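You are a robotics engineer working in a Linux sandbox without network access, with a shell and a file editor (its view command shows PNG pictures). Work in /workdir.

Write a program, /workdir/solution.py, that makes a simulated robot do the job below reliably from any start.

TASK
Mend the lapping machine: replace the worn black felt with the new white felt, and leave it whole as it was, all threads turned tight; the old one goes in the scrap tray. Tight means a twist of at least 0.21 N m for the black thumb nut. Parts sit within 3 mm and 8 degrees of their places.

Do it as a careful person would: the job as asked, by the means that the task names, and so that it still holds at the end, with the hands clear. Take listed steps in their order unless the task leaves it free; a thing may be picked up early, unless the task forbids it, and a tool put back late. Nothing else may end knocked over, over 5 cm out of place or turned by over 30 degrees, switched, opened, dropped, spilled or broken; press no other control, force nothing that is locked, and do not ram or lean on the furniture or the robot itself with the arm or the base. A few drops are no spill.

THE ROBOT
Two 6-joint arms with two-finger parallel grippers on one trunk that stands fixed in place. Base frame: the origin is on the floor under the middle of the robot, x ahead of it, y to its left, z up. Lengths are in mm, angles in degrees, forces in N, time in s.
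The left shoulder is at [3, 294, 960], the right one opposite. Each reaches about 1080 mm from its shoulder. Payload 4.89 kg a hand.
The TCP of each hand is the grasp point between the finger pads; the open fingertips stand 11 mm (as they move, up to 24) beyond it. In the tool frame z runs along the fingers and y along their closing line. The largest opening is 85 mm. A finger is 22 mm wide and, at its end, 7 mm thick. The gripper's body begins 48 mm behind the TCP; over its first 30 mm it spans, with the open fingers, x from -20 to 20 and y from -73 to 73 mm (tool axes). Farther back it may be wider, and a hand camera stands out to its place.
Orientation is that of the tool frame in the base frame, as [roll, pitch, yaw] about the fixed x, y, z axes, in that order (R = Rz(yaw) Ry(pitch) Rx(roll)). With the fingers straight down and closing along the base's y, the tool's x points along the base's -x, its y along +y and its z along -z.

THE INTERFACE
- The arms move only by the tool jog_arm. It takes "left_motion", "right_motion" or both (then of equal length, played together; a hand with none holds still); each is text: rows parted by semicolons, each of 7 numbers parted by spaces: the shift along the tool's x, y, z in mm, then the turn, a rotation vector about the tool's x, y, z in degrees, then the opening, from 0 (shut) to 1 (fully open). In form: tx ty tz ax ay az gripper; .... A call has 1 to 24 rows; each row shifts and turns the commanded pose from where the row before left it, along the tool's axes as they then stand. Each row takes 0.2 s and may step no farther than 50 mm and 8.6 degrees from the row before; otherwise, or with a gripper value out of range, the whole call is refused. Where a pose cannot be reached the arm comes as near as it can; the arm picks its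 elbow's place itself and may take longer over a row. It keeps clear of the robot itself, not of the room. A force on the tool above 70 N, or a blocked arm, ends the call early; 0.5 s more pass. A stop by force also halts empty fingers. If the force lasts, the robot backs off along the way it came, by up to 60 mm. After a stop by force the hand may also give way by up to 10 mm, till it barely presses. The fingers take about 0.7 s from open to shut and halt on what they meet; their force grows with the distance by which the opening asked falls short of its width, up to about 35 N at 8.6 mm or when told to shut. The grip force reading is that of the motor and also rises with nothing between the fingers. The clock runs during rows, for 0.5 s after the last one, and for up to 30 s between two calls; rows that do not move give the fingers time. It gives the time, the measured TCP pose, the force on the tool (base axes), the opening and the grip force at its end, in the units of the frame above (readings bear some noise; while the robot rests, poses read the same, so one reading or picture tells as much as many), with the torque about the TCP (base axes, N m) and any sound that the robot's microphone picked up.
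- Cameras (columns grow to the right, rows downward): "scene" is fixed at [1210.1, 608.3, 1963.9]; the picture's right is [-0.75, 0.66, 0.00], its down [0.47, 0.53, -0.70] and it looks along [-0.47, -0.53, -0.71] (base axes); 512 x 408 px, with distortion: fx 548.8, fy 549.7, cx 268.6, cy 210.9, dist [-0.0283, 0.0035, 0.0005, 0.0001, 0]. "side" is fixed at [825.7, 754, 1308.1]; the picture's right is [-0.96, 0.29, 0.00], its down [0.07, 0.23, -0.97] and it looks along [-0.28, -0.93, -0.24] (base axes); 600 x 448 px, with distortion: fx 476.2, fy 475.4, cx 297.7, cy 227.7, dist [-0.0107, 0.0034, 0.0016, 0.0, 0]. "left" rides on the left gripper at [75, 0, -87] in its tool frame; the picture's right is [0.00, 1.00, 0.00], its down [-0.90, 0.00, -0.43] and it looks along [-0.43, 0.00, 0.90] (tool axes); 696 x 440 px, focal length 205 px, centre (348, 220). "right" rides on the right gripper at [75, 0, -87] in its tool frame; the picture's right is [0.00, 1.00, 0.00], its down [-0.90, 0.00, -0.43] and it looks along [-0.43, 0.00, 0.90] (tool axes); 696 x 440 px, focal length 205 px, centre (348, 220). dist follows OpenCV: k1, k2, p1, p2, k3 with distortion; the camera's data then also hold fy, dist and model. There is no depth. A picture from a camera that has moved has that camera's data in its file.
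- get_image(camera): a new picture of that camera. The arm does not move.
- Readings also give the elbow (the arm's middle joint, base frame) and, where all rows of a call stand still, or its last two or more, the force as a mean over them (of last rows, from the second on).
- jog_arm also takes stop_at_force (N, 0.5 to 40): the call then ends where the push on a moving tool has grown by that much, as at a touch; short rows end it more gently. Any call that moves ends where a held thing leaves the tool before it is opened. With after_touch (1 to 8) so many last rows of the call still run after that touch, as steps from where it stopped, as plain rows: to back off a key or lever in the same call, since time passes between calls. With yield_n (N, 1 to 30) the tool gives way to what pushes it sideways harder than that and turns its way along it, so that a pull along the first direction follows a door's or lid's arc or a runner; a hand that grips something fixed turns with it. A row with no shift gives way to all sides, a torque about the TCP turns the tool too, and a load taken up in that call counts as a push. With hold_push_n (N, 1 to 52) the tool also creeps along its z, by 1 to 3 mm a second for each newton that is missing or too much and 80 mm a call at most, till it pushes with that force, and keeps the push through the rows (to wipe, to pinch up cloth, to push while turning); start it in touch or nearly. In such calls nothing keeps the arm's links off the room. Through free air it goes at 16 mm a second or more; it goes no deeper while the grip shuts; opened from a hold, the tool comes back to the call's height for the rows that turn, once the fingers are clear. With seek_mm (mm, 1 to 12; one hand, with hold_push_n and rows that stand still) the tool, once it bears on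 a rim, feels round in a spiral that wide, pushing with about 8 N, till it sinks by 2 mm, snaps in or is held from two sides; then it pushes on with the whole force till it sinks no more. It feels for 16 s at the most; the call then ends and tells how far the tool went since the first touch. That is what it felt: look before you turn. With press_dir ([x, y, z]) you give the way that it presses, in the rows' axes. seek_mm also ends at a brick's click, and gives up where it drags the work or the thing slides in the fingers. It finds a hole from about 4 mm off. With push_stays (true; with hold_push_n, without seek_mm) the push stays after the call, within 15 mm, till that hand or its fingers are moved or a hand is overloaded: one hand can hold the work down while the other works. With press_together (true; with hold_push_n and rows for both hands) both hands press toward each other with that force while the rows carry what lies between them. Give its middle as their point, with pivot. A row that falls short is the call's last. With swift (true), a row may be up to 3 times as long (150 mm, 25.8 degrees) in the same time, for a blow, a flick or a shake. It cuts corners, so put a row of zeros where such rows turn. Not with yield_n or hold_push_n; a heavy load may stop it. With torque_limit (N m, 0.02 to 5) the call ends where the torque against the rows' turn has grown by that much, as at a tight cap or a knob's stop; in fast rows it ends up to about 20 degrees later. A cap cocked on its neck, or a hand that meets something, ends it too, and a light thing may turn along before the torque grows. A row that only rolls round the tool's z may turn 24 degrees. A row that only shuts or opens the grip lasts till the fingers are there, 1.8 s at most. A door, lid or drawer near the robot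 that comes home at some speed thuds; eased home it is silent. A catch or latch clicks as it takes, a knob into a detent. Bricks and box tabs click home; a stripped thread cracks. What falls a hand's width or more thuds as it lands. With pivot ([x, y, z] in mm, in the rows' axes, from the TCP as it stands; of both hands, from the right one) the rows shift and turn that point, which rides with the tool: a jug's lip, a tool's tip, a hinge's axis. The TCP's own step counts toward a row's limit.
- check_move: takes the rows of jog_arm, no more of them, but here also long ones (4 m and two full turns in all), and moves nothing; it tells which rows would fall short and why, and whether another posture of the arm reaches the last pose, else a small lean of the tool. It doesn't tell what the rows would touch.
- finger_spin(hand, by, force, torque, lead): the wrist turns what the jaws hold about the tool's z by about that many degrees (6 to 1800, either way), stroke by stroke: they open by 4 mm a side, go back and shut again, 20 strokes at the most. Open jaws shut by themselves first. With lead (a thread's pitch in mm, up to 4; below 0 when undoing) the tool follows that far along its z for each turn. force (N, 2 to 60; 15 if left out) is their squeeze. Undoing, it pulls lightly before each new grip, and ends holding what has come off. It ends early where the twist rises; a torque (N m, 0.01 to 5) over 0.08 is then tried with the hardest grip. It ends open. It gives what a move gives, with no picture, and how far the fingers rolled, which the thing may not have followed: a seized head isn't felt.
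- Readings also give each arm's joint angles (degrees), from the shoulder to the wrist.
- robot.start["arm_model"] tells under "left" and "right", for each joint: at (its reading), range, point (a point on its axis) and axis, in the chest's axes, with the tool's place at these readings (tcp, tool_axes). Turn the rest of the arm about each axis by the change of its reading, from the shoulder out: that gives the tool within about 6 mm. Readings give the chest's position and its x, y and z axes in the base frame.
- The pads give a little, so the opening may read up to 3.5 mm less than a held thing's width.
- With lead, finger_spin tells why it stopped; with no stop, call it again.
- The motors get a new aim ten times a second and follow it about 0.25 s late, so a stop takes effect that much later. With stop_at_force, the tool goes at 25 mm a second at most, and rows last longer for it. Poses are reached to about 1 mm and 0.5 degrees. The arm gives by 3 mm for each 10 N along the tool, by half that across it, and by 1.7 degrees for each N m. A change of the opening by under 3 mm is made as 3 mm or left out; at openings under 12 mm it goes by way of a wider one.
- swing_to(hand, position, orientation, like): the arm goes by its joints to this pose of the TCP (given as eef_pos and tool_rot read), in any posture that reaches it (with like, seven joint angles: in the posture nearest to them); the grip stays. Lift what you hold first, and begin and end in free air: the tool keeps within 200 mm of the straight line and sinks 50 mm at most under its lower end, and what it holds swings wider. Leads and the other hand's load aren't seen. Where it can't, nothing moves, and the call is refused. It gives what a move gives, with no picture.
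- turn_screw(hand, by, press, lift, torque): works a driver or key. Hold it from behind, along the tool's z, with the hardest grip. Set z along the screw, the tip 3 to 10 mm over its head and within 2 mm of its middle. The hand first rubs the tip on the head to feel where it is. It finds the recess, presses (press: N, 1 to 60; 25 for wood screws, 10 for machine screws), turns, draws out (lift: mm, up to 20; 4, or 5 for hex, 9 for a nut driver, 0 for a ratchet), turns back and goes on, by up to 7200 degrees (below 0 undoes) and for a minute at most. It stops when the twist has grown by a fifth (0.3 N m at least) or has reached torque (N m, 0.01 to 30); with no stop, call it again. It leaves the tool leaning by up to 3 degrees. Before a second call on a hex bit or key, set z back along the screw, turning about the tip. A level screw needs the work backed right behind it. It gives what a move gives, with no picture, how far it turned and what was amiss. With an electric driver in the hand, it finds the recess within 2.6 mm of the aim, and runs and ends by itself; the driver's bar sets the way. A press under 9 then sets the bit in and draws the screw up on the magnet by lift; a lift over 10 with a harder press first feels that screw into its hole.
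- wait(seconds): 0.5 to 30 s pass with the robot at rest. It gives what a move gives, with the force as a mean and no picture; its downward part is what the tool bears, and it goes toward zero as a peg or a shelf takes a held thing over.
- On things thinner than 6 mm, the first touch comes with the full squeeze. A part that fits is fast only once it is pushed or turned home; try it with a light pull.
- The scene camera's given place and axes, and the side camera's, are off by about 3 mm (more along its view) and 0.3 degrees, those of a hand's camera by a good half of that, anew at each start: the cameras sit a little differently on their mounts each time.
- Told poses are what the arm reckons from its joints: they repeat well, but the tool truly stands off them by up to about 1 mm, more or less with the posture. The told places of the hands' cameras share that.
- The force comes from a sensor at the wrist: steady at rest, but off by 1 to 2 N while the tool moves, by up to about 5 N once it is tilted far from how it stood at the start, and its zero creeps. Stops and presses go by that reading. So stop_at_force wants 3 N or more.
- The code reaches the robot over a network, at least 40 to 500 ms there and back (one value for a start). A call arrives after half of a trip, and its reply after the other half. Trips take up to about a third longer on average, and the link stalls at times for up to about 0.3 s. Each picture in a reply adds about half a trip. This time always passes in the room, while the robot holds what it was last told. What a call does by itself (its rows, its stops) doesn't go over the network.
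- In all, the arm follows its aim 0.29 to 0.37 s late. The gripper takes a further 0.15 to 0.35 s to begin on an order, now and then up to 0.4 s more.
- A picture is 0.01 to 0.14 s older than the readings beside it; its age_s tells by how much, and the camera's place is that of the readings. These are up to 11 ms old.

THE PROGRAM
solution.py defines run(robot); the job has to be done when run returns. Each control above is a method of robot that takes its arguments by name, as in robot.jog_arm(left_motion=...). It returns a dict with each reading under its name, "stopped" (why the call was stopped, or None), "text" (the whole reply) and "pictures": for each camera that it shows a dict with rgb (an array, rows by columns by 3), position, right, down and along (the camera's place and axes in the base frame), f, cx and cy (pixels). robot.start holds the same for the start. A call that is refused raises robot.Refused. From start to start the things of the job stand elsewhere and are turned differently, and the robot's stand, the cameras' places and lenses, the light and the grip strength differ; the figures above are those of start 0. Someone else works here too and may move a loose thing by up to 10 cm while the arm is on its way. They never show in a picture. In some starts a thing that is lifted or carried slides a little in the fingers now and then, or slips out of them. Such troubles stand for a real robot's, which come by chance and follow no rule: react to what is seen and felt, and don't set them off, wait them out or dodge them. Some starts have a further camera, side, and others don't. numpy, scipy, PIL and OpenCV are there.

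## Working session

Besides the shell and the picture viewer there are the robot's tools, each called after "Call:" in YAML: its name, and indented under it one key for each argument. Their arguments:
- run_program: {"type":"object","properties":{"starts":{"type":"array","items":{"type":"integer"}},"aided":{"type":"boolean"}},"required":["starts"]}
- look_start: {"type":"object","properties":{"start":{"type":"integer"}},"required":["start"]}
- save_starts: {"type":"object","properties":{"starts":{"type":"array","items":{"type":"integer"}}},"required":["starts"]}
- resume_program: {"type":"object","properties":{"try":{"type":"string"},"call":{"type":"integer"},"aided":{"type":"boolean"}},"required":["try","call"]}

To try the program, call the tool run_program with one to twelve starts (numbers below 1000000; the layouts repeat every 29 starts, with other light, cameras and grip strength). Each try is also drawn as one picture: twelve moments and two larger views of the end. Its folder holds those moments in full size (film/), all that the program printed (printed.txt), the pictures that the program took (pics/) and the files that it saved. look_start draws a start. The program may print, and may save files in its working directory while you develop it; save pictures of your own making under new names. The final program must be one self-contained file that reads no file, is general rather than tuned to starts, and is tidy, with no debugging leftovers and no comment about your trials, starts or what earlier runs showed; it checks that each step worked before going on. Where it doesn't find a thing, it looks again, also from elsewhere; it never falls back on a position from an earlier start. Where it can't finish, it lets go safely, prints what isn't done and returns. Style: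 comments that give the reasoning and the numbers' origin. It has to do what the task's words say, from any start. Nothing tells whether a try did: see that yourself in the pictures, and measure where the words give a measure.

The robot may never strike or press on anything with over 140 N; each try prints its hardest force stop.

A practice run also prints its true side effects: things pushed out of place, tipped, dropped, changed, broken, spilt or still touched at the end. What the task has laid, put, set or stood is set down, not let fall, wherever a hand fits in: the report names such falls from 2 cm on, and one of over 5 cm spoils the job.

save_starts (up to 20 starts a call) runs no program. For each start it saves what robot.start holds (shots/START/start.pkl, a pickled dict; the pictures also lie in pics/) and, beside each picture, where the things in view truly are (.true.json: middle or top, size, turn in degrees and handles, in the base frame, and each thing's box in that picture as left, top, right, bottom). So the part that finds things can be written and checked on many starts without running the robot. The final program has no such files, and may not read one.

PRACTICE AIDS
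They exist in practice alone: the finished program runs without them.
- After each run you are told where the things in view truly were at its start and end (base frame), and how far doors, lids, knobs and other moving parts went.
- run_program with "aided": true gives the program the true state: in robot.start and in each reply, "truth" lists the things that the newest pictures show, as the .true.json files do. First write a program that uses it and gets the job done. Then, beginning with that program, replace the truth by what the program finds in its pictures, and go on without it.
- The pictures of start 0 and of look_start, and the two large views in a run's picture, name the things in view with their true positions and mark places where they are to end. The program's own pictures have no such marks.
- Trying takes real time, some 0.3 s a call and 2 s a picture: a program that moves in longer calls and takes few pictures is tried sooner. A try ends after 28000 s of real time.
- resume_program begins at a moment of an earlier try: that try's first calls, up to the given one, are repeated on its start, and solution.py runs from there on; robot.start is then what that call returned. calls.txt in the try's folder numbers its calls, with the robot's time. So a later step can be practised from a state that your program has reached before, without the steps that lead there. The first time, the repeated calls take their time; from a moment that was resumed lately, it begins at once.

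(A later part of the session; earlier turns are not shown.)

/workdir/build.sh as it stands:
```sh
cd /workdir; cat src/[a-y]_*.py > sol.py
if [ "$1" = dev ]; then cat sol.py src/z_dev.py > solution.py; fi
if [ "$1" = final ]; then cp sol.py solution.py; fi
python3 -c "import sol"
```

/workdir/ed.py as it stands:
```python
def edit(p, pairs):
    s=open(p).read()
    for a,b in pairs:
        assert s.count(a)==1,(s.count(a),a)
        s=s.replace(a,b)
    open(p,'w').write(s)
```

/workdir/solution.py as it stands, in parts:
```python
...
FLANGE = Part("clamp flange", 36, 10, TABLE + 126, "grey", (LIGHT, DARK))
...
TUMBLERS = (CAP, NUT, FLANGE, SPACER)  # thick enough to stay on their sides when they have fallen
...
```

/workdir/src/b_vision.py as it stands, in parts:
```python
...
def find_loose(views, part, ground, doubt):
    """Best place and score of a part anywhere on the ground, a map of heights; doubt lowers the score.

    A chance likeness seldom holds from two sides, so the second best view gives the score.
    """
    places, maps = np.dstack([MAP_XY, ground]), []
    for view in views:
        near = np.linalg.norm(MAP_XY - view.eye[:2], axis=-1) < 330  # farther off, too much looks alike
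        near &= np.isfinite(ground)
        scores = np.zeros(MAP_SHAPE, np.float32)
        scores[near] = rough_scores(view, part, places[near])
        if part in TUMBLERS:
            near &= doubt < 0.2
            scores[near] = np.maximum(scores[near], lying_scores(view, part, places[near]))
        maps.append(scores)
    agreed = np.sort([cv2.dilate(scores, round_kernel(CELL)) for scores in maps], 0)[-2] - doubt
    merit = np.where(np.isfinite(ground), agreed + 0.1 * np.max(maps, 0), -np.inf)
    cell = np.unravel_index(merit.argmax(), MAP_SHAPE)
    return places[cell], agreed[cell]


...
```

```bash
cd /workdir && cat src/c_plan.py src/d_hand.py
```

```text
# -------------------------------------------------------------------------------- planning
# A pose is [x, y, z, yaw, tilt]. The fingers point down, tipped by tilt toward the direction
# yaw, and they close level, across that direction. The camera trails behind them.

# The right arm, from robot.start["arm_model"].
SHOULDER = np.array([60.0, -420.0, 960.0])
UPPER_ARM, FOREARM, SIDE_STEP, WRIST_STEP, WRIST_TO_TCP = 425.0, 392.0, 134.0, 100.0, 242.0
ROLL_LIMIT = 165.0  # the last joint ends at 175

CAMERA = np.array([75.0, 0.0, -87.0])
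# The hand behind its fingers as balls (x, y, z, radius) in the tool frame: body, camera, cable box.
HAND_BODY = [(0, 0, -88, 42), (0, 0, -125, 45), (0, 0, -170, 45), (0, 0, -210, 48),
             (*CAMERA, 24), (55, 0, -112, 20), (-48, 0, -90, 24), (-48, 0, -115, 24)]

# The tilts at which a part is held on the spindle. The felt sits so deep that an upright palm
# would meet the tip; the thin flange, the nut and the cap want upright fingers.
TILTS = {CAP: (0,), NUT: (0,), FLANGE: (0,), MOP: (0, 15, 30), SPACER: (0, 15, 30),
         OLD_FELT: (30, 35, 40), NEW_FELT: (30, 35, 40)}
ANY_TILT = (0, 15, 30, 40)  # beyond that the camera comes down to the table
HOVER = 42.0  # so far over the table, fingers and load clear the tray and the other things on it
CLUTTER_TOP = TABLE + 28  # whatever is not seen to be bare table is taken to be this high

# A held part, its place in the tool frame, and the tilt at which it lies level.
Load = namedtuple("Load", "part offset tilt")


def raised(pose, by):
    return pose + np.multiply.outer(by, [0, 0, 1, 0, 0])


def tool_axes(pose):
    """Rows x, y, z of the tool frame."""
    ahead, left = direction(pose[..., 3]), direction(pose[..., 3] + 90)
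    cos, sin = np.cos(np.radians(pose[..., 4:])), np.sin(np.radians(pose[..., 4:]))
    return np.stack([-cos * ahead - sin * UP, left, sin * ahead - cos * UP], -2)


def fingertips(opening):
    """How far the fingertips stand beyond the TCP; they swing forward as they shut."""
    return np.interp(opening, [16, 36, 58, 72, 85], [24.1, 22.8, 19.1, 15.5, 10.8])


def open_for(part):
    return part.diameter + 14  # 7 mm of play on either side


def grip_offset(part, tilt):
    """The part's place in the tool frame when it is held at that tilt."""
    sin, cos = np.sin(np.radians(abs(tilt))), np.cos(np.radians(tilt))
    # The lowest corner of the fingers (11 mm off their middle) keeps just above the underside,
    # and tilted fingers reach a little past the middle so that the pads bear on the widest place.
    gap = {FLANGE: 1.5, SPACER: 3.0, CAP: 2.5}.get(part, 2.0)
    ahead, up = 10 * sin, gap + 11 * sin
    return np.array([np.sign(tilt) * (ahead * cos + up * sin), 0,
                     fingertips(part.diameter) + up * cos - ahead * sin])


def holding_pose(place, offset, yaw, tilt):
    """The pose(s) at which a thing that has this offset in the tool frame is at the place."""
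    pose = np.zeros(np.shape(yaw) + (5,))
    pose[..., 3], pose[..., 4] = yaw, tilt
    pose[..., :3] = place - offset @ tool_axes(pose)
    return pose


def heading(point):
    """Direction of the right arm's plane when its wrist is over the point."""
    offset = point[..., :2] - SHOULDER[:2]
    aside = np.arcsin(np.minimum(SIDE_STEP / np.linalg.norm(offset, axis=-1), 1))
    return np.degrees(np.arctan2(offset[..., 1], offset[..., 0]) - aside)


def arm(pose):
    """Points along the wrist and forearm, and how far the pose is within reach (below 0: beyond)."""
    along = tool_axes(pose)[..., 2, :]
    wrist = pose[..., :3] - WRIST_TO_TCP * along
    left = direction(heading(wrist) + 90)
    bend = wrist - WRIST_STEP * unit(np.cross(along, left))
    end = bend - SIDE_STEP * left
    stretch = np.linalg.norm(end - SHOULDER, axis=-1, keepdims=True)
    out = (end - SHOULDER) / stretch
    foot = (UPPER_ARM ** 2 - FOREARM ** 2 + stretch ** 2) / (2 * stretch)
    elbow = SHOULDER + foot * out + np.sqrt(np.maximum(UPPER_ARM ** 2 - foot ** 2, 0)) * np.cross(out, left)
    points = [wrist, bend, (bend + end) / 2] + [end + k * (elbow - end) for k in (0, 0.17, 0.34)]
    slack = np.minimum(UPPER_ARM + FOREARM - 6 - stretch[..., 0],
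                       ROLL_LIMIT - abs(heading(wrist) - pose[..., 3]))
    return np.stack(points, -2), slack


def balls(pose, opening):
    """Centres and radii of balls that fill the fingers, the hand, the wrist and the forearm."""
    tip, inner = fingertips(opening), opening / 2
    finger = [(x, inner + 3.5, tip - back, 5.0) for x in (-6, 6) for back in (5, 14, 23)]
    finger += [(0, inner + 10, tip - 40, 15), (0, inner + 20, tip - 53, 16),
               (0, inner / 2 + 42, -58, 19), (0, 55, -82, 20)]
    hand = np.vstack([finger, np.multiply(finger, [1, -1, 1, 1]), HAND_BODY])
    links = arm(pose)[0]
    centres = pose[..., None, :3] + hand[:, :3] @ tool_axes(pose)
    return np.concatenate([centres, links], -2), np.r_[hand[:, 3], np.full(links.shape[-2], 56.0)]


def distance_map(mask):
    """How far each map cell lies inside the mask."""
    return CELL * cv2.distanceTransform(mask.astype(np.uint8), cv2.DIST_L2, 5)


class Bench:
    """What is known of the bench, and the choice of grips and paths that follows from it."""

    def __init__(self, spindle):
        self.spindle, self.housing_yaw = np.array(spindle[:2]), None
        self.tray, self.tray_yaw = None, 0.0
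        self.places = {}  # of the parts on the spindle and on the table
        self.bare = np.zeros(MAP_SHAPE, bool)
        self.to_edge = self.to_clutter = None

    def on_spindle(self, part):
        return at(self.spindle, part.seat)

    def solids(self, xy):
        """For each known thing: itself, how far the points are beside it, and its top."""
        from_spindle = np.linalg.norm(xy - self.spindle, axis=-1)
        if self.housing_yaw is None:
            yield "housing", from_spindle - HOUSING_SIDE / np.sqrt(2), HOUSING_TOP + 2
        else:
            yield ("housing", square_distance(xy, self.spindle, self.housing_yaw) - HOUSING_SIDE / 2,
                   HOUSING_TOP + 2)
        yield "spindle", from_spindle - BORE / 2, SPINDLE_TOP
        if self.tray is not None:
            wall = square_distance(xy, self.tray, self.tray_yaw) - (TRAY_SIDE - TRAY_WALL) / 2
            yield "tray", abs(wall) - TRAY_WALL / 2, TRAY_RIM
        for part, place in self.places.items():
            yield part, np.linalg.norm(xy - place[:2], axis=-1) - part.radius, place[2] + part.height

    def in_tray(self, xy):
        return square_distance(xy, self.tray, self.tray_yaw) < TRAY_SIDE / 2

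    def ground(self, part):
        """Map of the height at which the loose part would stand; NaN where it has no room."""
        ground = np.where(self.in_tray(MAP_XY), TRAY_FLOOR, TABLE)
        for thing, beside, top in self.solids(MAP_XY):
            if thing == "housing":
                ground[beside < 0] = top
            if thing is not part:
                ground[(beside < part.radius - 4) & (top > ground)] = np.nan
        return ground

    def map_table(self, views):
        """Note where the table is bare, and where there may be something else on it."""
        self.bare |= np.any([bare_table(view) for view in views], 0)
        if not self.bare.any():
            raise Trouble("no bare table was seen")
        known = self.bare | self.in_tray(MAP_XY)
        for _, beside, _ in self.solids(MAP_XY):
            known |= beside < 12  # with its shadow
        # Nearer to the robot than all the bare table there are only its trim and air.
        inward = MAP_XY[..., 0] - MAP_XY[self.bare][:, 0].min()
        self.to_edge = distance_map(known & (inward >= 0))
        self.to_clutter = distance_map(known | (inward < 16))

    def gaps(self, points, widths=0.0, skip=()):
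        """How far level discs of those radii about the points are from the things on the bench."""
        solids = list(self.solids(points[..., :2]))
        if self.to_clutter is not None:
            solids.append(("clutter", self.to_clutter[cells(points)], CLUTTER_TOP))
        return np.min([np.hypot(np.maximum(beside - widths, 0), np.maximum(points[..., 2] - top, 0))
                       for thing, beside, top in solids if thing not in skip], 0)

    def room(self, poses, opening, load=None, skip=()):
        """The least gap between the robot, with its load, and the things on the bench."""
        centres, radii = balls(poses, opening)
        room = (self.gaps(centres, skip=skip) - radii).min(-1)
        if load:
            place = poses[..., :3] + load.offset @ tool_axes(poses)
            room = np.minimum(room, self.gaps(place, load.part.radius, skip))
        return room

    def grips(self, part, places, offset, tilt, turns=None, skip=()):
        """The best pose for taking or leaving the part at each of the places, with its room and merit.

        turns: the yaws to choose from, counted from the arm's plane.
        """
        if turns is None:  # a tilted hand points away from the robot, or at most sideways
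            turns = 180 * (tilt < 0) + span(150 if abs(tilt) < 20 else 100, 10 if len(places) > 1 else 3)
        turns = (np.asarray(turns) + 180) % 360 - 180
        poses = holding_pose(places[:, None], offset, heading(places)[:, None] + turns, tilt)
        above, skip = raised(poses, HOVER), (part, *skip)
        slack = np.minimum(arm(poses)[1], arm(above)[1])
        room = np.full(slack.shape, -np.inf)
        room[slack > 0] = np.min([self.room(raised(poses[slack > 0], lift), open_for(part), skip=skip)
                                  for lift in (0, HOVER / 2)], 0)
        # From above, the camera has to see the part's near side past the machine.
        eye = above[..., :3] + CAMERA @ tool_axes(above)
        share = np.linspace(0.3, 0.7, 5)[:, None, None, None]
        hidden = (self.gaps(eye + share * (places[:, None] - eye), 0.6 * part.radius, skip) < 1).any(0)
        merit = np.minimum(room, 14) + 0.3 * np.minimum(slack, 15) - 0.02 * abs(turns) - 10 * hidden
        best = np.arange(len(places)), merit.argmax(1)
        return poses[best], room[best], merit[best]

    def spot(self, part, grips, keep_free=()):
        """The place on the bare table that best suits all the grips: the first one's pose, and the merit.

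        A grip is an offset and a tilt, perhaps with its turns. keep_free: balls to stay out of.
        """
        xy = MAP_XY[::5, ::5].reshape(-1, 2)
        places = np.column_stack([xy, np.full(len(xy), TABLE)])
        edge = self.to_edge[cells(xy)] - part.radius
        apart = np.min([beside for thing, beside, _ in self.solids(xy) if thing is not part], 0)
        for centre, radius in keep_free:
            if centre[2] - radius < TABLE + part.height:
                apart = np.minimum(apart, np.linalg.norm(xy - centre[:2], axis=1) - radius)
        apart = apart - part.radius
        # Well in from the edge, apart from other things, and no longer a carry than need be.
        worth = (0.3 * np.minimum(edge, 30) + 0.4 * np.minimum(apart, 20)
                 - 0.02 * np.linalg.norm(xy - self.spindle, axis=1))
        lean = min(abs(grip[1]) for grip in grips)
        slack = arm(raised(holding_pose(places, grip_offset(part, lean), heading(places), lean), HOVER))[1]
        fit = np.flatnonzero((edge > 4) & (apart > 5) & ~self.in_tray(xy) & (slack > -10))
        fit = fit[np.argsort(-worth[fit])[:250]]
        if not len(fit):
            return None, -np.inf
        poses, room, merit = zip(*(self.grips(part, places[fit], *grip) for grip in grips))
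        merit = np.where(np.min(room, 0) > 3, np.min(merit, 0) + worth[fit] - 0.2 * lean, -np.inf)
        return poses[0][merit.argmax()], merit.max()

    def parking(self, part, offsets, keep_free):
        """A pose for leaving the part on the table, or None. offsets: one for each tilt to choose from."""
        spots = []
        for tilt, offset in offsets.items():
            again = min(TILTS[part], key=lambda own: abs(own - tilt))  # it has to be taken up again
            grips = {tilt: offset} if again == tilt else {tilt: offset, again: grip_offset(part, again)}
            spots.append(self.spot(part, [(held, lean) for lean, held in grips.items()], keep_free))
        pose, merit = best_of(spots)
        return pose if merit > -np.inf else None

    def taking(self, part, skip=()):
        """The best pose for taking a loose part, or None.

        Where its own tilts have no room any other will do, and as a last resort what is not bare
        table is taken to be flat, like a cloth: the hand goes down by feel in any case.
        """
        place = self.places[part][None]
        for tilts, flat in ((TILTS[part], ()), (ANY_TILT, ()), (ANY_TILT, ("clutter",))):
            grips = {tilt: self.grips(part, place, grip_offset(part, tilt), tilt, skip=(*skip, *flat))
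                     for tilt in tilts}
            merits = {tilt: merit[0] - 0.2 * tilt for tilt, (_, room, merit) in grips.items() if room[0] > 0}
            if merits:
                return grips[max(merits, key=merits.get)][0][0]
        return None

    def turning(self, part, axis):
        """How to bring a tumbled part a step nearer to upright: poses to take and to leave it, and the load.

        Taken at 45 degrees from one side and left at 45 degrees from the other, it makes a quarter
        turn, which brings the end on the hand's side to the top. Where there is no room for that,
        it is first carried to where there is.
        """
        place, lies = self.places[part][None], abs(axis[2]) < 0.5
        to_foot = np.degrees(np.arctan2(-axis[1], -axis[0])) - heading(place)
        # What is held, the tilts for taking and for leaving it, and the hand's yaw from its foot.
        plans = [(part, 45, -45, 0), (part, -45, 45, 180)]
        plans += [(part, tilt, tilt, about) for tilt in ANY_TILT for about in (0, 180)]
        if lies:  # one that has rolled up against something can only be taken by its ends
            ends = replace(part, diameter=part.height, height=part.diameter)
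            plans += [(ends, tilt, tilt, about) for tilt in ANY_TILT for about in (90, 270)]
        for held, tilt, then, about in plans:
            offset = grip_offset(held, tilt)
            turns = to_foot + about + span(6, 3) if lies else None  # the pads pull it into line
            take, room, _ = self.grips(held, place, offset, tilt, turns, skip=(part,))
            if room[0] < 3:
                continue
            if tilt == then:
                ways = [[(offset, tilt, [turn + about]), (grip_offset(part, 45), 45, [turn])]
                        for turn in span(75, 25)]
            else:
                up, up_then = (tool_axes(np.array([0, 0, 0, 0, lean])) @ UP for lean in (tilt, then))
                offset = offset + part.rest(axis) * up - (part.height / 2 if lies else part.radius) * up_then
                ways = [[(offset, then), (grip_offset(part, 0), 0)]]
            leave, merit = best_of(self.spot(part, grips) for grips in ways)
            if merit > -np.inf:
                return take[0], leave, Load(held, offset, then)
        raise Trouble(f"the {part.name} has tumbled to where the hand cannot turn it")

    def route(self, start, goal, opening, load=None):
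        """Poses to go through, in straight lines, that keep the robot in reach and off everything.

        Beginning with up, across and down, two corners are shaken about at random, ever more
        finely, and the cheapest path is kept each time.
        """
        def rate(corners):
            ends = [np.broadcast_to(pose, (len(corners), 1, 5)) for pose in (start, goal)]
            knots = np.concatenate([ends[0], corners, ends[1]], 1)
            legs = np.diff(knots, axis=1)
            length = np.linalg.norm(legs * [1, 1, 1, 1.2, 2], axis=-1, keepdims=True)
            poses = knots[:, :-1, None] + np.linspace(0, 1, 14)[:, None] * legs[:, :, None]
            room, slack = self.room(poses, opening, load), arm(poses)[1]
            trouble = (np.maximum(22 - room, 0) / 6) ** 2 + np.maximum(4 - slack, 0)
            if load and self.to_edge is not None:  # should it slip, it had better not land on the floor
                trouble = trouble + np.maximum(20 - self.to_edge[cells(poses)], 0) / 20
            return (length * (1 + trouble)).sum((1, 2)), room.min((1, 2)), slack.min((1, 2))

        ends = np.array([start, goal])
        least_room = min(self.room(ends, opening, load).min() - 1.5, 5)
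        least_slack = min(arm(ends)[1].min() - 2, 0)
        straight = start + np.outer([1 / 3, 2 / 3], goal - start)
        _, room, slack = rate(straight[None])
        if room[0] > min(self.room(ends, opening, load).min() - 1, 20) and slack[0] > least_slack:
            return [goal]
        random = np.random.default_rng(0)
        corners = raised(ends, ends[:, 2].max() - ends[:, 2])
        for spread in (90, 70, 50, 35, 25, 15, 8) * 3:
            trials = corners + spread * random.normal(size=(60, 2, 5)) * [1, 1, 0.7, 0.4, 0 if load else 0.1]
            trials[0] = corners
            trials[..., 2] = np.maximum(trials[..., 2], ends[:, 2].min())
            trials[..., 4] = np.clip(trials[..., 4], min(*ends[:, 4], 0), max(*ends[:, 4], 30))
            cost, room, slack = rate(trials)
            best = cost.argmin()
            corners = trials[best]
            if spread == 8 and room[best] > least_room and slack[best] > least_slack:
                return [*corners, goal]
        raise Trouble("there is no clear way for the arm")


# ---------------------------------------------------------------------------------- moving

MOST_SLIDE = 10.0  # a part that has slid farther than this is no longer between the pads


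class Hand:
    """One arm. jog_arm moves relative to the commanded pose, so that pose is kept track of here."""

    def __init__(self, robot, side):
        self.robot, self.side, self.reply = robot, side, robot.start
        self.opening = min(self.read("width"), 85.0)
        self.load = None
        self.mount = np.zeros(6)
        self.pose = np.zeros(5)
        self.rebase()

    def read(self, name):
        return np.array(self.reply[f"{self.side}_{name}"], float)

    def rebase(self):
        """Take the measured pose for the commanded one."""
        self.axes = Rotation.from_euler("xyz", self.read("tool_rot"), degrees=True).as_matrix().T
        yaw = np.degrees(np.arctan2(-self.axes[1, 0], self.axes[1, 1]))
        # The last joint tells how often the wrist has gone round.
        rough = self.read("joint angles")[0] - self.read("joint angles")[-1]
        yaw = rough + (yaw - rough + 180) % 360 - 180
        self.pose = np.r_[self.read("eef_pos"), yaw, np.degrees(np.arcsin(self.axes[2] @ direction(yaw)))]

    @property
    def gap(self):
        """Between the fingers."""
        return self.load.part.diameter if self.load else self.opening

    @property
    def load_height(self):
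        """Of the held part's underside, if it has not slid."""
        return self.read("eef_pos")[2] + self.load.offset @ self.axes[:, 2]

    def jog(self, poses, **options):
        """One call through the poses. Returns whether it ran to its end."""
        rows, position, axes = [], self.pose[:3], self.axes
        for pose in poses:
            turn = Rotation.from_matrix(axes @ tool_axes(pose).T).as_rotvec(degrees=True)
            rows.append([*axes @ (pose[:3] - position), *turn, self.opening / 85])
            position, axes = pose[:3], tool_axes(pose)
        text = "; ".join(" ".join(f"{value:.3f}" for value in row) for row in rows)
        self.reply = self.robot.jog_arm(**{f"{self.side}_motion": text}, **options)
        self.pose, self.axes = np.array(poses[-1]), axes
        astray = np.linalg.norm(self.read("eef_pos") - position) > 8
        if self.reply["stopped"] or astray or "hold_push_n" in options:
            self.rebase()
        if self.load and not self.holds(self.load.part):
            part = self.load.part
            self.release()
            raise Trouble(f"the {part.name} has slipped out of the fingers")
        return not self.reply["stopped"] and not astray

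    def line(self, goal, share, **options):
        poses = self.pose + np.outer(share, goal - self.pose)
        return all(self.jog(poses[first:first + 24], **options) for first in range(0, len(poses), 24))

    def move(self, goal):
        """Go straight to the pose through free air, easing in and out."""
        shift, turn = np.linalg.norm((goal - self.pose)[:3]), np.hypot(*(goal - self.pose)[3:])
        # The middle rows are 1.57 times the mean; a row may be 50 mm and 8.6 degrees.
        count = int(max(shift / 28, turn / 5.2, np.sqrt(shift) / 2.5)) + 1
        if not self.line(goal, (1 - np.cos(np.linspace(0, np.pi, count + 1)[1:])) / 2):
            raise Trouble(f"the arm did not get through ({self.reply['stopped'] or 'out of reach'})")
        # A little that is left over is half drift of the reckoning and half friction in the joints.
        pose, axes = self.pose, self.axes
        self.rebase()
        if np.linalg.norm((self.pose - pose)[:3]) < 2 and abs(self.axes - axes).max() < 0.012:
            self.pose = (self.pose + pose) / 2
            self.axes = Rotation.from_matrix([self.axes, axes]).mean().as_matrix()

    def roll(self, by, rise=0.0, **options):
        """Turn the upright hand about its axis; such rows may be 24 degrees each."""
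        return self.line(self.pose + [0, 0, rise, by, 0], np.linspace(0, 1, int(abs(by) / 23) + 2)[1:], **options)

    def feel(self, goal, step, force, expected=0.0):
        """Go up or down to the pose till a touch. Returns how far from it the hand has stopped.

        The force is noisy on the move, so a touch sooner than expected has to come twice.
        """
        short = np.inf
        for _ in range(5):
            count = int(np.linalg.norm((goal - self.pose)[:3]) / step) + 1
            if self.line(goal, np.linspace(0, 1, count + 1)[1:], stop_at_force=force):
                return 0.0
            # After a touch the commanded pose stays on the line of the rows.
            self.pose, self.axes = raised(goal, self.pose[2] - goal[2]), tool_axes(goal)
            before, short = short, abs(self.pose[2] - goal[2])
            if short <= expected or before - short < 1:
                break
        return short

    def lift_load(self, height, step, force, expected=0.0):
        """Feel straight up or down till the held part's underside is at that height."""
        rise = height - self.load.offset @ self.axes[:, 2] - self.pose[2]
        return self.feel(raised(self.pose, rise), step, force, expected)

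    def lower_load(self, height):
        """Lower the held part until it bears, which it should at that height: the last bit gently."""
        if self.load_height < height + 16 or not self.lift_load(height + 12, 5, 7):
            self.lift_load(height - 6, 2, 4.5, expected=7.5)

    def seek(self, force):
        """Feel round for the hole, pressing straight down, and push home."""
        self.jog([self.pose, self.pose], hold_push_n=force, seek_mm=5,
                 press_dir=[float(value) for value in self.axes @ -UP])

    def release(self):
        self.opening, self.load = open_for(self.load.part), None
        self.jog([self.pose])

    def shut_on(self, part, tilt):
        """Shut the fingers; they have to meet something of the part's size."""
        self.opening = 0.0
        self.jog([self.pose])
        self.load = Load(part, grip_offset(part, tilt), tilt)
        if not self.holds(part):
            self.release()
            raise Trouble(f"the fingers missed the {part.name}")

    def holds(self, part):
        # The pads give, so the opening may read up to 3.5 mm too little.
        return -3.5 < self.read("width") - part.diameter < 2

    def look(self):
        return View(self.robot.get_image(camera=self.side)["pictures"][self.side], self.mount)
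```

```bash
cd /workdir && cat src/e_job.py
```

```text
# --------------------------------------------------------------------------------- the job

STACK = (CAP, NUT, FLANGE, MOP, SPACER)  # what sits on the felt, from the top down
OVER_TIP = SPINDLE_TOP + 18  # a carried part's underside; it may hang lower if it has slid
LOOKOUT_HEIGHT = SPINDLE_TOP + 50

PITCH, TURNS = 1.25, 6  # of the M8 thread
THREAD_START = NUT.seat + TURNS * PITCH  # the nut's underside when it lies loose on the thread
STROKE = 320.0  # what the wrist can turn in one go
LEAD = PITCH * STROKE / 360
TIGHT = 0.31  # half as much again as the 0.21 asked for, which covers the sensor's error


class Job:
    def __init__(self, robot):
        self.robot = robot
        self.hand = Hand(robot, "right")
        self.bench = None
        self.mounted = {*STACK, OLD_FELT}  # the parts on the spindle
        self.spots = {}  # the hand's poses for parking the parts of the stack
        self.misses = []  # parts, and places where they were taken to be when something went wrong
        self.nut_height = NUT.seat  # of its underside, while it is on the spindle
        self.steps = [(part, self.park) for part in STACK] + [(OLD_FELT, self.scrap)]
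        self.steps += [(part, self.fit) for part in (NEW_FELT, *STACK[::-1])]

    # ---- getting about

    def travel(self, goal):
        hand = self.hand
        for pose in self.bench.route(hand.pose, goal, hand.gap, hand.load):
            hand.move(pose)

    def lookout(self, xy, aside, nearer, turn):
        """A pose high over a point, swung aside about the shoulder, drawn nearer to it, and turned."""
        x, y = xy - SHOULDER[:2]
        distance = min(np.hypot(x, y), 790) - nearer  # at this height the arm reaches no farther
        point = at(SHOULDER + distance * direction(np.degrees(np.arctan2(y, x)) + aside), LOOKOUT_HEIGHT)
        return np.r_[point, heading(point) + turn, 0]

    def close_views(self, place):
        """Views of a place from three sides, each from as low as there is room."""
        hand, views = self.hand, []
        hand.opening = 85.0
        for turn in (-120, 0, 120):
            poses = raised(self.lookout(place[:2], 0, 0, turn), np.arange(-150.0, 1, 10))
            free = self.bench.room(poses, hand.gap) > 12
            self.travel(poses[free.argmax() if free.any() else -1])
            views.append(hand.look())
        return views

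    def lookouts(self, about=None):
        """Poses from which the hand camera overlooks the bench: first over a point, if one is given."""
        stands = [(about, 0, 0, turn) for turn in (0, -120, 120) if about is not None]
        stands += [(self.bench.spindle, *stand) for stand in (
            (12, 0, 0), (25, 0, 0), (0, 0, -120), (0, 0, 120), (-4, 80, 0), (38, 0, 0), (20, 130, 0))]
        return [self.lookout(*stand) for stand in stands]

    def spindle_pose(self, offset, tilt, underside, turn=0.0):
        """The pose that puts a thing with this offset in the tool frame on the spindle's axis."""
        place = at(self.bench.spindle, underside)
        return holding_pose(place, offset, heading(place) + turn, tilt)

    def go_over_spindle(self, offset, tilt):
        for _ in range(3):
            self.travel(self.spindle_pose(offset, tilt, OVER_TIP))
            if self.check_machine(self.hand.look()):
                return
        raise Trouble("the machine does not stay in its place")

    def back_off(self):
        """Rise straight up, out from between the things or off the spindle, leaving what is on it."""
        hand = self.hand
        if hand.load and hand.load.part in self.mounted:
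            hand.release()
        beside = np.linalg.norm(hand.pose[:2] - self.bench.spindle)
        height = 26 + (OVER_TIP if beside < 25 else TABLE + HOVER)  # the TCP is that far over a load's underside
        if hand.pose[2] < height:
            hand.feel(raised(hand.pose, height - hand.pose[2]), 5, 12)

    # ---- finding things

    def find_machine(self):
        """Find the machine from afar, then measure it from above. Returns the views from there."""
        def glances():
            yield [View(picture) for picture in self.robot.start["pictures"].values()]
            for y in (-250, 0, 200):
                self.hand.move(np.array([560, y, 1280, 0, 0]))
                yield [self.hand.look(), View(self.robot.get_image(camera="scene")["pictures"]["scene"])]

        middle = at(MAP_XY.mean((0, 1)), PLATE.seat)
        for views in glances():
            place, score = best_of(find_round(view, PLATE, middle, 480) for view in views)
            if score > LIKELY:
                self.bench = Bench(place)
                self.move_machine(place[:2])
                self.travel(self.lookout(place[:2], 0, 0, 0))
                place, score = find_round(self.hand.look(), PLATE, place, 130)
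                if score > LIKELY and (views := self.measure_machine(place[:2])):
                    return views
        raise Trouble("the machine was not found")

    def measure_machine(self, guess):
        """Measure the machine's place and the hand camera's mount. Returns the views, or None."""
        hand, views = self.hand, []
        self.move_machine(guess)
        hand.move(self.spindle_pose(np.zeros(3), 0, CAP.seat + CAP.height + 27))
        for turn in (120, -240, 120):
            hand.roll(turn)
            hand.jog([hand.pose])  # a picture is a little older than its readings
            views.append(hand.look())
        mount, spindle, misfit = calibrate(views, guess)
        if misfit > 2.5:
            return None
        hand.mount = mount
        for view in views:
            view.remount(mount)
        self.move_machine(spindle)
        self.bench.housing_yaw = housing_yaw(views, spindle)
        return views

    def move_machine(self, spindle):
        self.bench.spindle = np.array(spindle)
        self.bench.places.update({part: self.bench.on_spindle(part) for part in self.mounted})

    def check_machine(self, view):
        """Whether the machine stands where it stood; if not, note its new place."""
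        seen, score = find_round(view, PLATE, self.bench.on_spindle(PLATE), 130)
        if score > SURE and np.linalg.norm(seen[:2] - self.bench.spindle) > 5:
            self.move_machine(seen[:2])
            self.bench.housing_yaw = housing_yaw([view], seen[:2])
            self.spots = {}
            return False
        return True

    def search(self, views, part, least):
        """Note where the part is, if two of the views show it with at least that score."""
        bench = self.bench
        if part is self.steps[0][0]:  # the part in hand may have dropped down the spindle
            place = at(bench.spindle, self.nut_height if part is NUT else part.seat)
            if sorted(find_round(view, part, place, 1.5)[1] for view in views)[-2] > LIKELY:
                self.mounted.add(part)
                bench.places[part] = place
                return True
        ground, doubt = bench.ground(part), np.zeros(MAP_SHAPE)
        if bench.to_edge is not None:  # likenesses abound on other things
            doubt += 0.2 * ((bench.to_edge == 0) | (ground > TABLE))
        for missed, place in self.misses:
            doubt += 0.15 * (missed is part) * (np.linalg.norm(MAP_XY - place[:2], axis=-1) < 25)
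        place, score = find_loose(views, part, ground, doubt)
        if score > least:
            bench.places[part] = place
        return score > least

    def survey(self, lost, about=None, views=()):
        """Look the bench over until the tray and all loose parts are seen, and map the bare table."""
        bench, views, tray = self.bench, list(views), (None, 0.0, 0.0)
        unseen = set(bench.places) - self.mounted - {lost, OLD_FELT}
        for count, pose in enumerate(self.lookouts(about), 1):
            self.travel(pose)
            view = self.hand.look()
            views.append(view)
            self.check_machine(view)
            unseen = {part for part in unseen if find_round(view, part, bench.places[part], 6)[1] < SURE}
            tray = best_of([tray, find_tray(view)])
            if tray[-1] > TRAY_SEEN:
                bench.tray, bench.tray_yaw = tray[:2]
                if count > 1 and not unseen and (not lost or self.search(views, lost, SURE)):
                    break
        else:
            if bench.tray is None:
                raise Trouble("the scrap tray was not found")
            for part in unseen:
                self.search(views, part, SURE)
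            if lost and not self.search(views, lost, LIKELY):
                raise Trouble(f"the {lost.name} was not found")
        bench.map_table(views)
        self.spots = {}

    def plan_parking(self, first):
        """Choose places for a part and all that follow it off the spindle, none in another's way."""
        bench, load = self.bench, self.hand.load
        known, keep_free = dict(bench.places), []
        if NEW_FELT not in self.mounted and first is not NEW_FELT:
            grip = bench.taking(NEW_FELT, skip=self.mounted)
            keep_free += [] if grip is None else zip(*balls(grip, open_for(NEW_FELT)))
        following = [part for part, put in self.steps if put == self.park]
        # An upright hand reaches less far, so the parts that need it choose first.
        for part in sorted({first, *following}, key=lambda part: (len(TILTS[part]), -part.diameter)):
            if load and load.part is part:
                offsets = {load.tilt: load.offset}
            else:
                offsets = {tilt: grip_offset(part, tilt) for tilt in TILTS[part]}
            pose = bench.parking(part, offsets, keep_free)
            if pose is not None:
                self.spots[part] = pose
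                bench.places[part] = pose[:3] + offsets[pose[4]] @ tool_axes(pose)
                keep_free += zip(*balls(pose, open_for(part)))
        bench.places = known
        if first not in self.spots:
            raise Trouble(f"there is no room on the table for the {first.name}")

    # ---- taking parts

    def grip(self, part, pose):
        """Go down to the pose by feel and shut the fingers on the part."""
        if self.hand.feel(pose, 5, 5) > 1:
            raise Trouble(f"the fingers met something above the {part.name}")
        self.hand.shut_on(part, pose[4])

    def pick(self, part):
        """Take a loose part that stands upright."""
        hand, bench = self.hand, self.bench
        hand.opening = open_for(part)
        for _ in range(4):
            expected, pose = bench.places[part], bench.taking(part)
            if pose is None:
                raise Trouble(f"the {part.name} lies where the hand cannot get at it")
            self.travel(raised(pose, HOVER))
            seen, score = find_round(hand.look(), part, expected, 12)
            if score < LIKELY:
                raise Trouble(f"the {part.name} is not where it was")
            bench.places[part] = seen
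            if np.linalg.norm(seen - expected) < 5:
                break
        pose[:3] += seen - expected
        self.grip(part, pose)
        del bench.places[part]
        hand.move(raised(pose, HOVER))

    def stand_up(self, part):
        """Look how a loose part lies, and if it has tumbled, turn it till it is upright."""
        hand, bench = self.hand, self.bench
        for _ in range(7):
            near = bench.places[part]
            bench.places[part], axis = find_posture(self.close_views(near), part, near)
            if axis[2] > 0.5:
                return
            take, leave, load = bench.turning(part, axis)
            hand.opening = open_for(load.part)
            self.travel(raised(take, HOVER))
            self.grip(load.part, take)
            bench.places[part] = leave[:3] + load.offset @ tool_axes(leave)
            try:
                hand.move(raised(take, HOVER))
                hand.load = load
                self.travel(raised(leave, HOVER))
            finally:  # held like this, it is of no use for anything else
                self.let_go()
        raise Trouble(f"the {part.name} does not stay upright")

    def take_off(self, part):
        """Take the topmost part off the spindle."""
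        tilt = TILTS[part][0]
        if (part, self.park) in self.steps:
            if part not in self.spots:
                self.plan_parking(part)
            tilt = self.spots[part][4]
        self.hand.opening, offset = open_for(part), grip_offset(part, tilt)
        self.go_over_spindle(offset, tilt)
        self.grip(part, self.spindle_pose(offset, tilt, self.nut_height if part is NUT else part.seat))
        if part is NUT:
            self.centre_on_nut()
            self.unscrew()
        self.lift_off(part)
        if part is NUT:  # unscrewing has left the wrist at the end of its range
            self.hand.roll(-STROKE / 2)

    def lift_off(self, part):
        """Draw the held part up over the spindle's tip. The cap lets go at about 10 N."""
        if self.hand.lift_load(OVER_TIP, 5, 14) > 1:
            raise Trouble(f"the {part.name} sticks on the spindle")
        self.mounted.remove(part)
        del self.bench.places[part]

    # ---- the nut

    def grip_nut(self, turn):
        """Take a new grip on the nut, with the wrist turned by so much from the middle of its range.

        Returns the force that comes from shutting the fingers.
        """
        hand = self.hand
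        hand.release()
        pose = self.spindle_pose(grip_offset(NUT, 0), 0, self.nut_height, turn)
        hand.roll(pose[3] - hand.pose[3])
        hand.move(pose)
        free = hand.read("ft_force")
        hand.shut_on(NUT, 0)
        return hand.read("ft_force") - free

    def centre_on_nut(self):
        """Feel where the spindle is: jaws that shut off centre are pushed sideways."""
        for turn in (30, -60, -150):
            push = self.grip_nut(turn)
            line = self.hand.axes[1, :2]
            # The arm gives by 0.15 mm for each newton across the tool.
            off = (self.hand.read("eef_pos")[:2] - self.bench.spindle + 0.15 * push[:2]) @ line
            self.move_machine(self.bench.spindle + 0.7 * off * line)

    def nut_is_free(self):
        """Try the nut with a light pull: 2 mm against the thread come to about 5 N."""
        hand, pose = self.hand, self.hand.pose
        before = hand.read("ft_force")[2]
        hand.jog([raised(pose, 2), raised(pose, 2)])
        free = before - hand.read("ft_force")[2] < 2.5 and hand.read("eef_pos")[2] > pose[2] + 0.8
        hand.jog([pose])
        return free

    def unscrew(self):
        for _ in range(14):
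            self.grip_nut(-STROKE / 2)
            if not self.hand.roll(STROKE, LEAD):
                raise Trouble("the nut would not turn")
            self.nut_height = min(self.nut_height + LEAD, THREAD_START)
            if self.nut_height + LEAD > THREAD_START and self.nut_is_free():
                self.nut_height = THREAD_START
                return
        raise Trouble("the nut does not come off")

    def screw_down(self):
        """Run the nut down until it bears, then tighten it in small steps by the torque at rest."""
        hand = self.hand
        for stroke in range(12):
            self.grip_nut(STROKE / 2)
            before = hand.pose[3]
            # The first stroke presses a little, so that the thread catches.
            turns_on = hand.roll(-STROKE, -LEAD - (stroke == 0), torque_limit=0.1)
            self.nut_height = max(self.nut_height - PITCH * (before - hand.pose[3]) / 360, NUT.seat)
            if not turns_on:
                break
        else:
            raise Trouble("the nut turns without coming home")
        if self.nut_height > NUT.seat + 1.5:
            raise Trouble("the nut binds before it is home")
        self.grip_nut(60)
        slack = hand.read("moment")[2]
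        for _ in range(50):
            hand.roll(-3.0)
            if hand.read("moment")[2] - slack > TIGHT:
                return
        raise Trouble("the nut does not get tight")

    # ---- leaving parts

    def set_down(self, part, pose):
        """Lower the held part until it bears, let go, draw back and look whether it lies there."""
        hand = self.hand
        place = pose[:3] + hand.load.offset @ tool_axes(pose)
        hand.lower_load(place[2])
        if not -3 < hand.load_height - place[2] < MOST_SLIDE:
            raise Trouble(f"the {part.name} did not come to rest where it should")
        self.bench.places[part] = place
        hand.release()
        hand.move(raised(pose, HOVER))
        seen, score = find_round(hand.look(), part, place, 12)
        if score < LIKELY:
            raise Trouble(f"the {part.name} is not where it was laid")
        self.bench.places[part] = seen

    def let_go(self):
        """Leave the load, if there is one, on whatever is right below it."""
        hand = self.hand
        if hand.load:
            hand.lower_load(TABLE)
            hand.release()
            self.back_off()

    def park(self, part):
        if part not in self.spots:
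            self.plan_parking(part)
        pose = self.spots.pop(part)
        self.travel(raised(pose, HOVER))
        self.set_down(part, pose)

    def scrap(self, part):
        hand, bench = self.hand, self.bench
        for _ in range(4):
            places = at(bench.tray, TRAY_FLOOR) + lattice(span(12, 4), span(12, 4), [0])
            poses, room, merit = bench.grips(part, places, hand.load.offset, hand.load.tilt)
            if room.max() < 0:
                raise Trouble("the scrap tray stands where the hand cannot get into it")
            pose = poses[(merit - 0.3 * square_distance(places[:, :2], bench.tray, bench.tray_yaw)).argmax()]
            self.travel(raised(pose, HOVER))
            tray, yaw, score = find_tray(hand.look())
            if score < 0.75 * TRAY_SEEN:  # the load hides some of it
                raise Trouble("the scrap tray is not where it was")
            if np.linalg.norm(tray - bench.tray) < 9:
                return self.set_down(part, pose)
            bench.tray, bench.tray_yaw = tray, yaw
        raise Trouble("the scrap tray does not stay in its place")

    def slide_on(self, part):
        """Bring the held part from over the tip down to its seat. Returns whether it is there."""
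        hand = self.hand
        on_tip = hand.lift_load(SPINDLE_TOP - 4, 3, 4) > 0
        if part is CAP:
            hand.seek(20)
            return "snap" in hand.reply["text"]
        seat = THREAD_START if part is NUT else part.seat
        for attempt in range(3):
            if on_tip or attempt:  # the bore may also catch on the thread
                hand.seek(8)
            hand.lower_load(seat)
            if hand.load_height < seat + MOST_SLIDE:
                return hand.load_height > seat - 3
        return False

    def fit(self, part):
        """Put the held part on the spindle and bring it home."""
        hand = self.hand
        self.go_over_spindle(hand.load.offset, hand.load.tilt)
        self.mounted.add(part)
        self.bench.places[part] = self.bench.on_spindle(part)
        if not self.slide_on(part):
            self.lift_off(part)
            self.park(part)  # perhaps it sits askew in the fingers; now it can be gripped afresh
            raise Trouble(f"the {part.name} did not go onto the spindle")
        if part is NUT:
            self.screw_down()
        self.back_off()

    # ---- the whole

    def bring(self, part, put):
        """Take the part from wherever it is and put it; after a mishap, look round and try again."""
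        hand, bench, mishap = self.hand, self.bench, False
        for _ in range(7):
            try:
                if mishap:
                    self.recover(part)
                    mishap = False
                    if put == self.scrap and not hand.load and bench.in_tray(bench.places[part][:2]):
                        return
                if not hand.load:
                    (self.take_off if part in self.mounted else self.pick)(part)
                if put == self.park or hand.load.tilt in TILTS[part]:
                    return put(part)
                self.park(part)  # where it can be taken at its own tilt
            except Trouble as trouble:
                print(f"{trouble}; looking again")
                mishap = True
        raise Trouble(f"all attempts with the {part.name} have failed")

    def recover(self, part):
        """Get clear and find out how things stand. A part that is not in hand may be anywhere."""
        hand, bench = self.hand, self.bench
        self.back_off()
        if hand.load:  # something may have been put in its way; the survey shows what is still bare
            bench.bare &= np.linalg.norm(MAP_XY - hand.pose[:2], axis=-1) > 50
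            return self.survey(None, about=hand.pose[:2])
        hand.opening = 85.0  # the camera sees more between wide fingers
        self.mounted.discard(part)
        if part in bench.places:
            self.misses.append((part, bench.places[part]))
        self.survey(part, about=hand.pose[:2])
        if part in TUMBLERS and part not in self.mounted:
            self.stand_up(part)

    def do_steps(self):
        while self.steps:
            self.bring(*self.steps[0])
            del self.steps[0]

    def scrap_is_in_tray(self):
        for pose in self.lookouts(self.bench.tray):
            self.travel(pose)
            view = self.hand.look()
            tray, _, score = find_tray(view)
            middle = at(tray if score > TRAY_SEEN else self.bench.tray, TRAY_FLOOR)
            if find_round(view, OLD_FELT, middle, 30)[1] > LIKELY:
                return True
        return False

    def work(self):
        Hand(self.robot, "left").move(np.array([400, 480, 1280, 0, 0]))  # out of the right arm's way
        self.survey(NEW_FELT, views=self.find_machine())
        self.do_steps()
        if not self.scrap_is_in_tray():  # it has lain loose while the stack was built up
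            self.steps.append((OLD_FELT, self.scrap))
            self.do_steps()

    def leave(self):
        """Lay down what the hand still holds, and take the hand away from the work."""
        hand = self.hand
        self.back_off()
        try:
            if hand.load:
                self.park(hand.load.part)
        finally:
            self.let_go()
        self.travel(self.lookouts()[0])


def run(robot):
    job = Job(robot)
    try:
        job.work()
    except (Trouble, robot.Refused) as trouble:
        left = ", ".join(f"{put.__name__} the {part.name}" for part, put in job.steps)
        print(f"Stopped: {trouble}. Still to do: {left}.")
    try:
        if job.bench:
            job.leave()
    except (Trouble, robot.Refused) as trouble:
        print(f"The hand is not clear: {trouble}.")
```

```bash
cd /workdir && cat src/z_dev.py exp_tumble2.py ed.py; ls runs | tail -20
```

```text
# ======================= development wrapper
import pickle as _pickle, traceback as _tb, time as _time, functools as _ft
np.set_printoptions(precision=1, suppress=True, linewidth=220)
_LOG = None
_N = [0]
_TRUTH = {}
def _log(*a):
    print(*a, file=_LOG, flush=True)
def _short(v):
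    if isinstance(v, Part): return v.name.split()[-1] if v not in (NEW_FELT, OLD_FELT) else v.name.split()[0]
    if isinstance(v, np.ndarray): return np.array2string(v, precision=2) if v.size < 9 else 'arr'
    if isinstance(v, (float, np.floating)): return '%.2f' % v
    if isinstance(v, (tuple, list)): return '(' + ' '.join(_short(x) for x in v) + ')' if len(v) < 7 else 'list'
    if isinstance(v, (int, str, bool, np.bool_, type(None))): return str(v)
    if callable(v): return getattr(v, '__name__', '.')
    return '.'
class _Robot:
    def __init__(s, robot):
        s._r = robot; s.start = robot.start; s.Refused = robot.Refused; s.job = None; s.looks = []
        s._truth(robot.start)
    def _truth(s, r):
        for t in r.get('truth') or []:
            if 'centre' not in t: continue
            c = t['centre']; old = _TRUTH.get(t['name'])
            if old is None or np.linalg.norm(np.subtract(c, old[0])) > 1.5 or abs(t.get('tilt', 0) - old[1]) > 2:
                _log('      TRUE', t['name'], c, 'yaw', t.get('yaw'), 'tilt', t.get('tilt'))
                _TRUTH[t['name']] = (c, t.get('tilt', 0))
    def __getattr__(s, name):
        def call(**k):
            r = getattr(s._r, name)(**k); _N[0] += 1
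            if name == 'get_image':
                _log('   #%d look' % _N[0], k['camera']); s._truth(r)
                if s.job is not None and s.job.bench is not None:
                    h = s.job.hand; b = s.job.bench
                    s.looks.append(dict(n=_N[0], pose=h.pose.copy(), pos=h.read('eef_pos'), rot=h.read('tool_rot'), mount=h.mount.copy(), load=h.load and (h.load[0].name, h.load[1]), opening=h.opening,
                        spindle=b.spindle.copy(), places={p.name: v.copy() for p, v in b.places.items()}, truth=r.get('truth'), who=[f.name for f in _tb.extract_stack()[-9:-2]]))
                    _pickle.dump(s.looks, open('looks.pkl', 'wb'))
                return r
            o = {a: b for a, b in k.items() if 'motion' not in a and a != 'press_dir'}
            rows = (k.get('right_motion') or k.get('left_motion') or '').count(';') + 1
            heard = [l for l in r['text'].split('\n') if l.startswith('heard') or 'reach' in l or 'since the first' in l]
            _log('   #%d t%.0f r%d' % (_N[0], r['time_s'], rows), o or '', r['right_eef_pos'], 'j6 %.0f' % r['right_joint angles'][6], 'F', r['right_ft_force'], 'Mz', r['right_moment'][2], 'w', r['right_width'],
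                 (str(r['stopped'])[24:70] if r['stopped'] else ''), ' | '.join(h[:150] for h in heard))
            return r
        return call
def _trace(f, name, before=True):
    @_ft.wraps(f)
    def g(*a, **k):
        if before: _log('>', name, *[_short(x) for x in a[1:]])
        t = _time.process_time()
        try: r = f(*a, **k)
        except Trouble as e:
            _log('!!', name, e); raise
        if r is not None: _log('  =', name, *([] if before else [_short(x) for x in a[1:]]), '->', _short(r), '(%.1fs)' % (_time.process_time() - t))
        return r
    return g
_run = run
def run(robot):
    global _LOG, find_posture, find_round, find_tray, calibrate
    _LOG = open('log.txt', 'w'); R = _Robot(robot)
    find_round = _trace(find_round, 'find_round', False); find_tray = _trace(find_tray, 'find_tray', False); calibrate = _trace(calibrate, 'calibrate', False)
    find_posture = _trace(find_posture, 'find_posture', False)
    for n in ('route', 'parking', 'turning'): setattr(Bench, n, _trace(getattr(Bench, n), n, False))
    for n, f in list(vars(Job).items()):
        if callable(f) and n not in ('__init__', 'lookouts', 'lookout', 'spindle_pose', 'travel', 'grip_nut'): setattr(Job, n, _trace(f, n))
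    init = Job.__init__
    def init2(self, *a): init(self, *a); R.job = self
    Job.__init__ = init2
    try: _run(R)
    except Exception as e:
        _log(_tb.format_exc()); print('FAILED', repr(e)[:200])
    j = R.job
    if j is not None and j.bench is not None:
        b = j.bench
        _pickle.dump(dict(spindle=b.spindle, yaw=b.housing_yaw, tray=b.tray, tray_yaw=b.tray_yaw, to_edge=None if b.to_edge is None else b.to_edge.astype(np.float16), spots={p.name: v for p, v in j.spots.items()}, mount=j.hand.mount), open('bench.pkl', 'wb'))
    print('calls', _N[0])

_pick, _fp, _data, _lie = Job.pick, find_posture, [], [False]
_drops = {CAP: 2, NUT: 2, SPACER: 1, FLANGE: 1}
_job = [None]
def find_posture(views, part, near):
    place, axis = _fp(views, part, near)
    self = _job[0]
    t = [t for l in self.robot.looks[-3:] for t in (l["truth"] or []) if t["name"] == part.name and "centre" in t]
    pic = lambda v: {k: (np.asarray(x, np.uint8) if k == "rgb" else x) for k, x in v.picture.items()}
    _data.append(dict(part=part.name, truth=t and t[-1], mount=self.hand.mount, close=[pic(v) for v in views]))
    _pickle.dump(_data, open("tumble.pkl", "wb"))
    seen = np.degrees(np.arccos(axis[2]))
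    if t:
        off = np.linalg.norm(place[:2] - t[-1]["centre"][:2])
        print("  %s seen %.0f true %s off %.0f%s" % (part.name[-4:], seen, t[-1].get("tilt"), off, " (flipping)" * _lie[0]))
    return place, -axis if _lie[0] else axis
def _dropping_pick(self, part):
    _job[0] = self
    hand, bench = self.hand, self.bench
    if not _drops.get(part):
        return _pick(self, part)
    _drops[part] -= 1
    rnd = np.random.default_rng(int(hand.read("eef_pos").sum() * 100))
    if part in (CAP, NUT) and _drops[part]:
        _lie[0] = True
        try: self.stand_up(part)
        finally: _lie[0] = False
        raise Trouble("INJECTED flip")
    take, leave, load = bench.turning(part, -UP)
    hand.opening = open_for(part)
    self.travel(raised(take, HOVER)); self.grip(part, take); del bench.places[part]
    hand.move(raised(take, HOVER)); hand.load = load
    self.travel(raised(leave, HOVER))
    leave[4] *= rnd.uniform(0.2, 1)
    hand.move(raised(leave, rnd.uniform(25, HOVER)))
    hand.release()
    raise Trouble("INJECTED drop")
Job.pick = _dropping_pick
_rec = Job.recover
def _recover(self, part):
    _job[0] = self
    return _rec(self, part)
Job.recover = _recover
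def edit(p, pairs):
    s=open(p).read()
    for a,b in pairs:
        assert s.count(a)==1,(s.count(a),a)
        s=s.replace(a,b)
    open(p,'w').write(s)
019_start0
019_start18
020_start40
020_start41
020_start42
020_start43
020_start44
020_start45
020_start46
020_start47
020_start48
020_start49
020_start50
020_start51
021_start52
021_start53
022_start53
022_start54
022_start55
022_start56
```

```bash
cd /workdir && python3 - <<'EOF'
from ed import edit
edit('src/b_vision.py', [("""        if part in TUMBLERS:
            near &= doubt < 0.2
""", """        if part in TUMBLERS and part is not FLANGE:  # on its rim, the flange looks much as it does upright
            near &= doubt < 0.2
""")])
EOF
sh build.sh dev; cat exp_tumble2.py >> solution.py; python3 -c "import solution"
```

```text
(no output)
```

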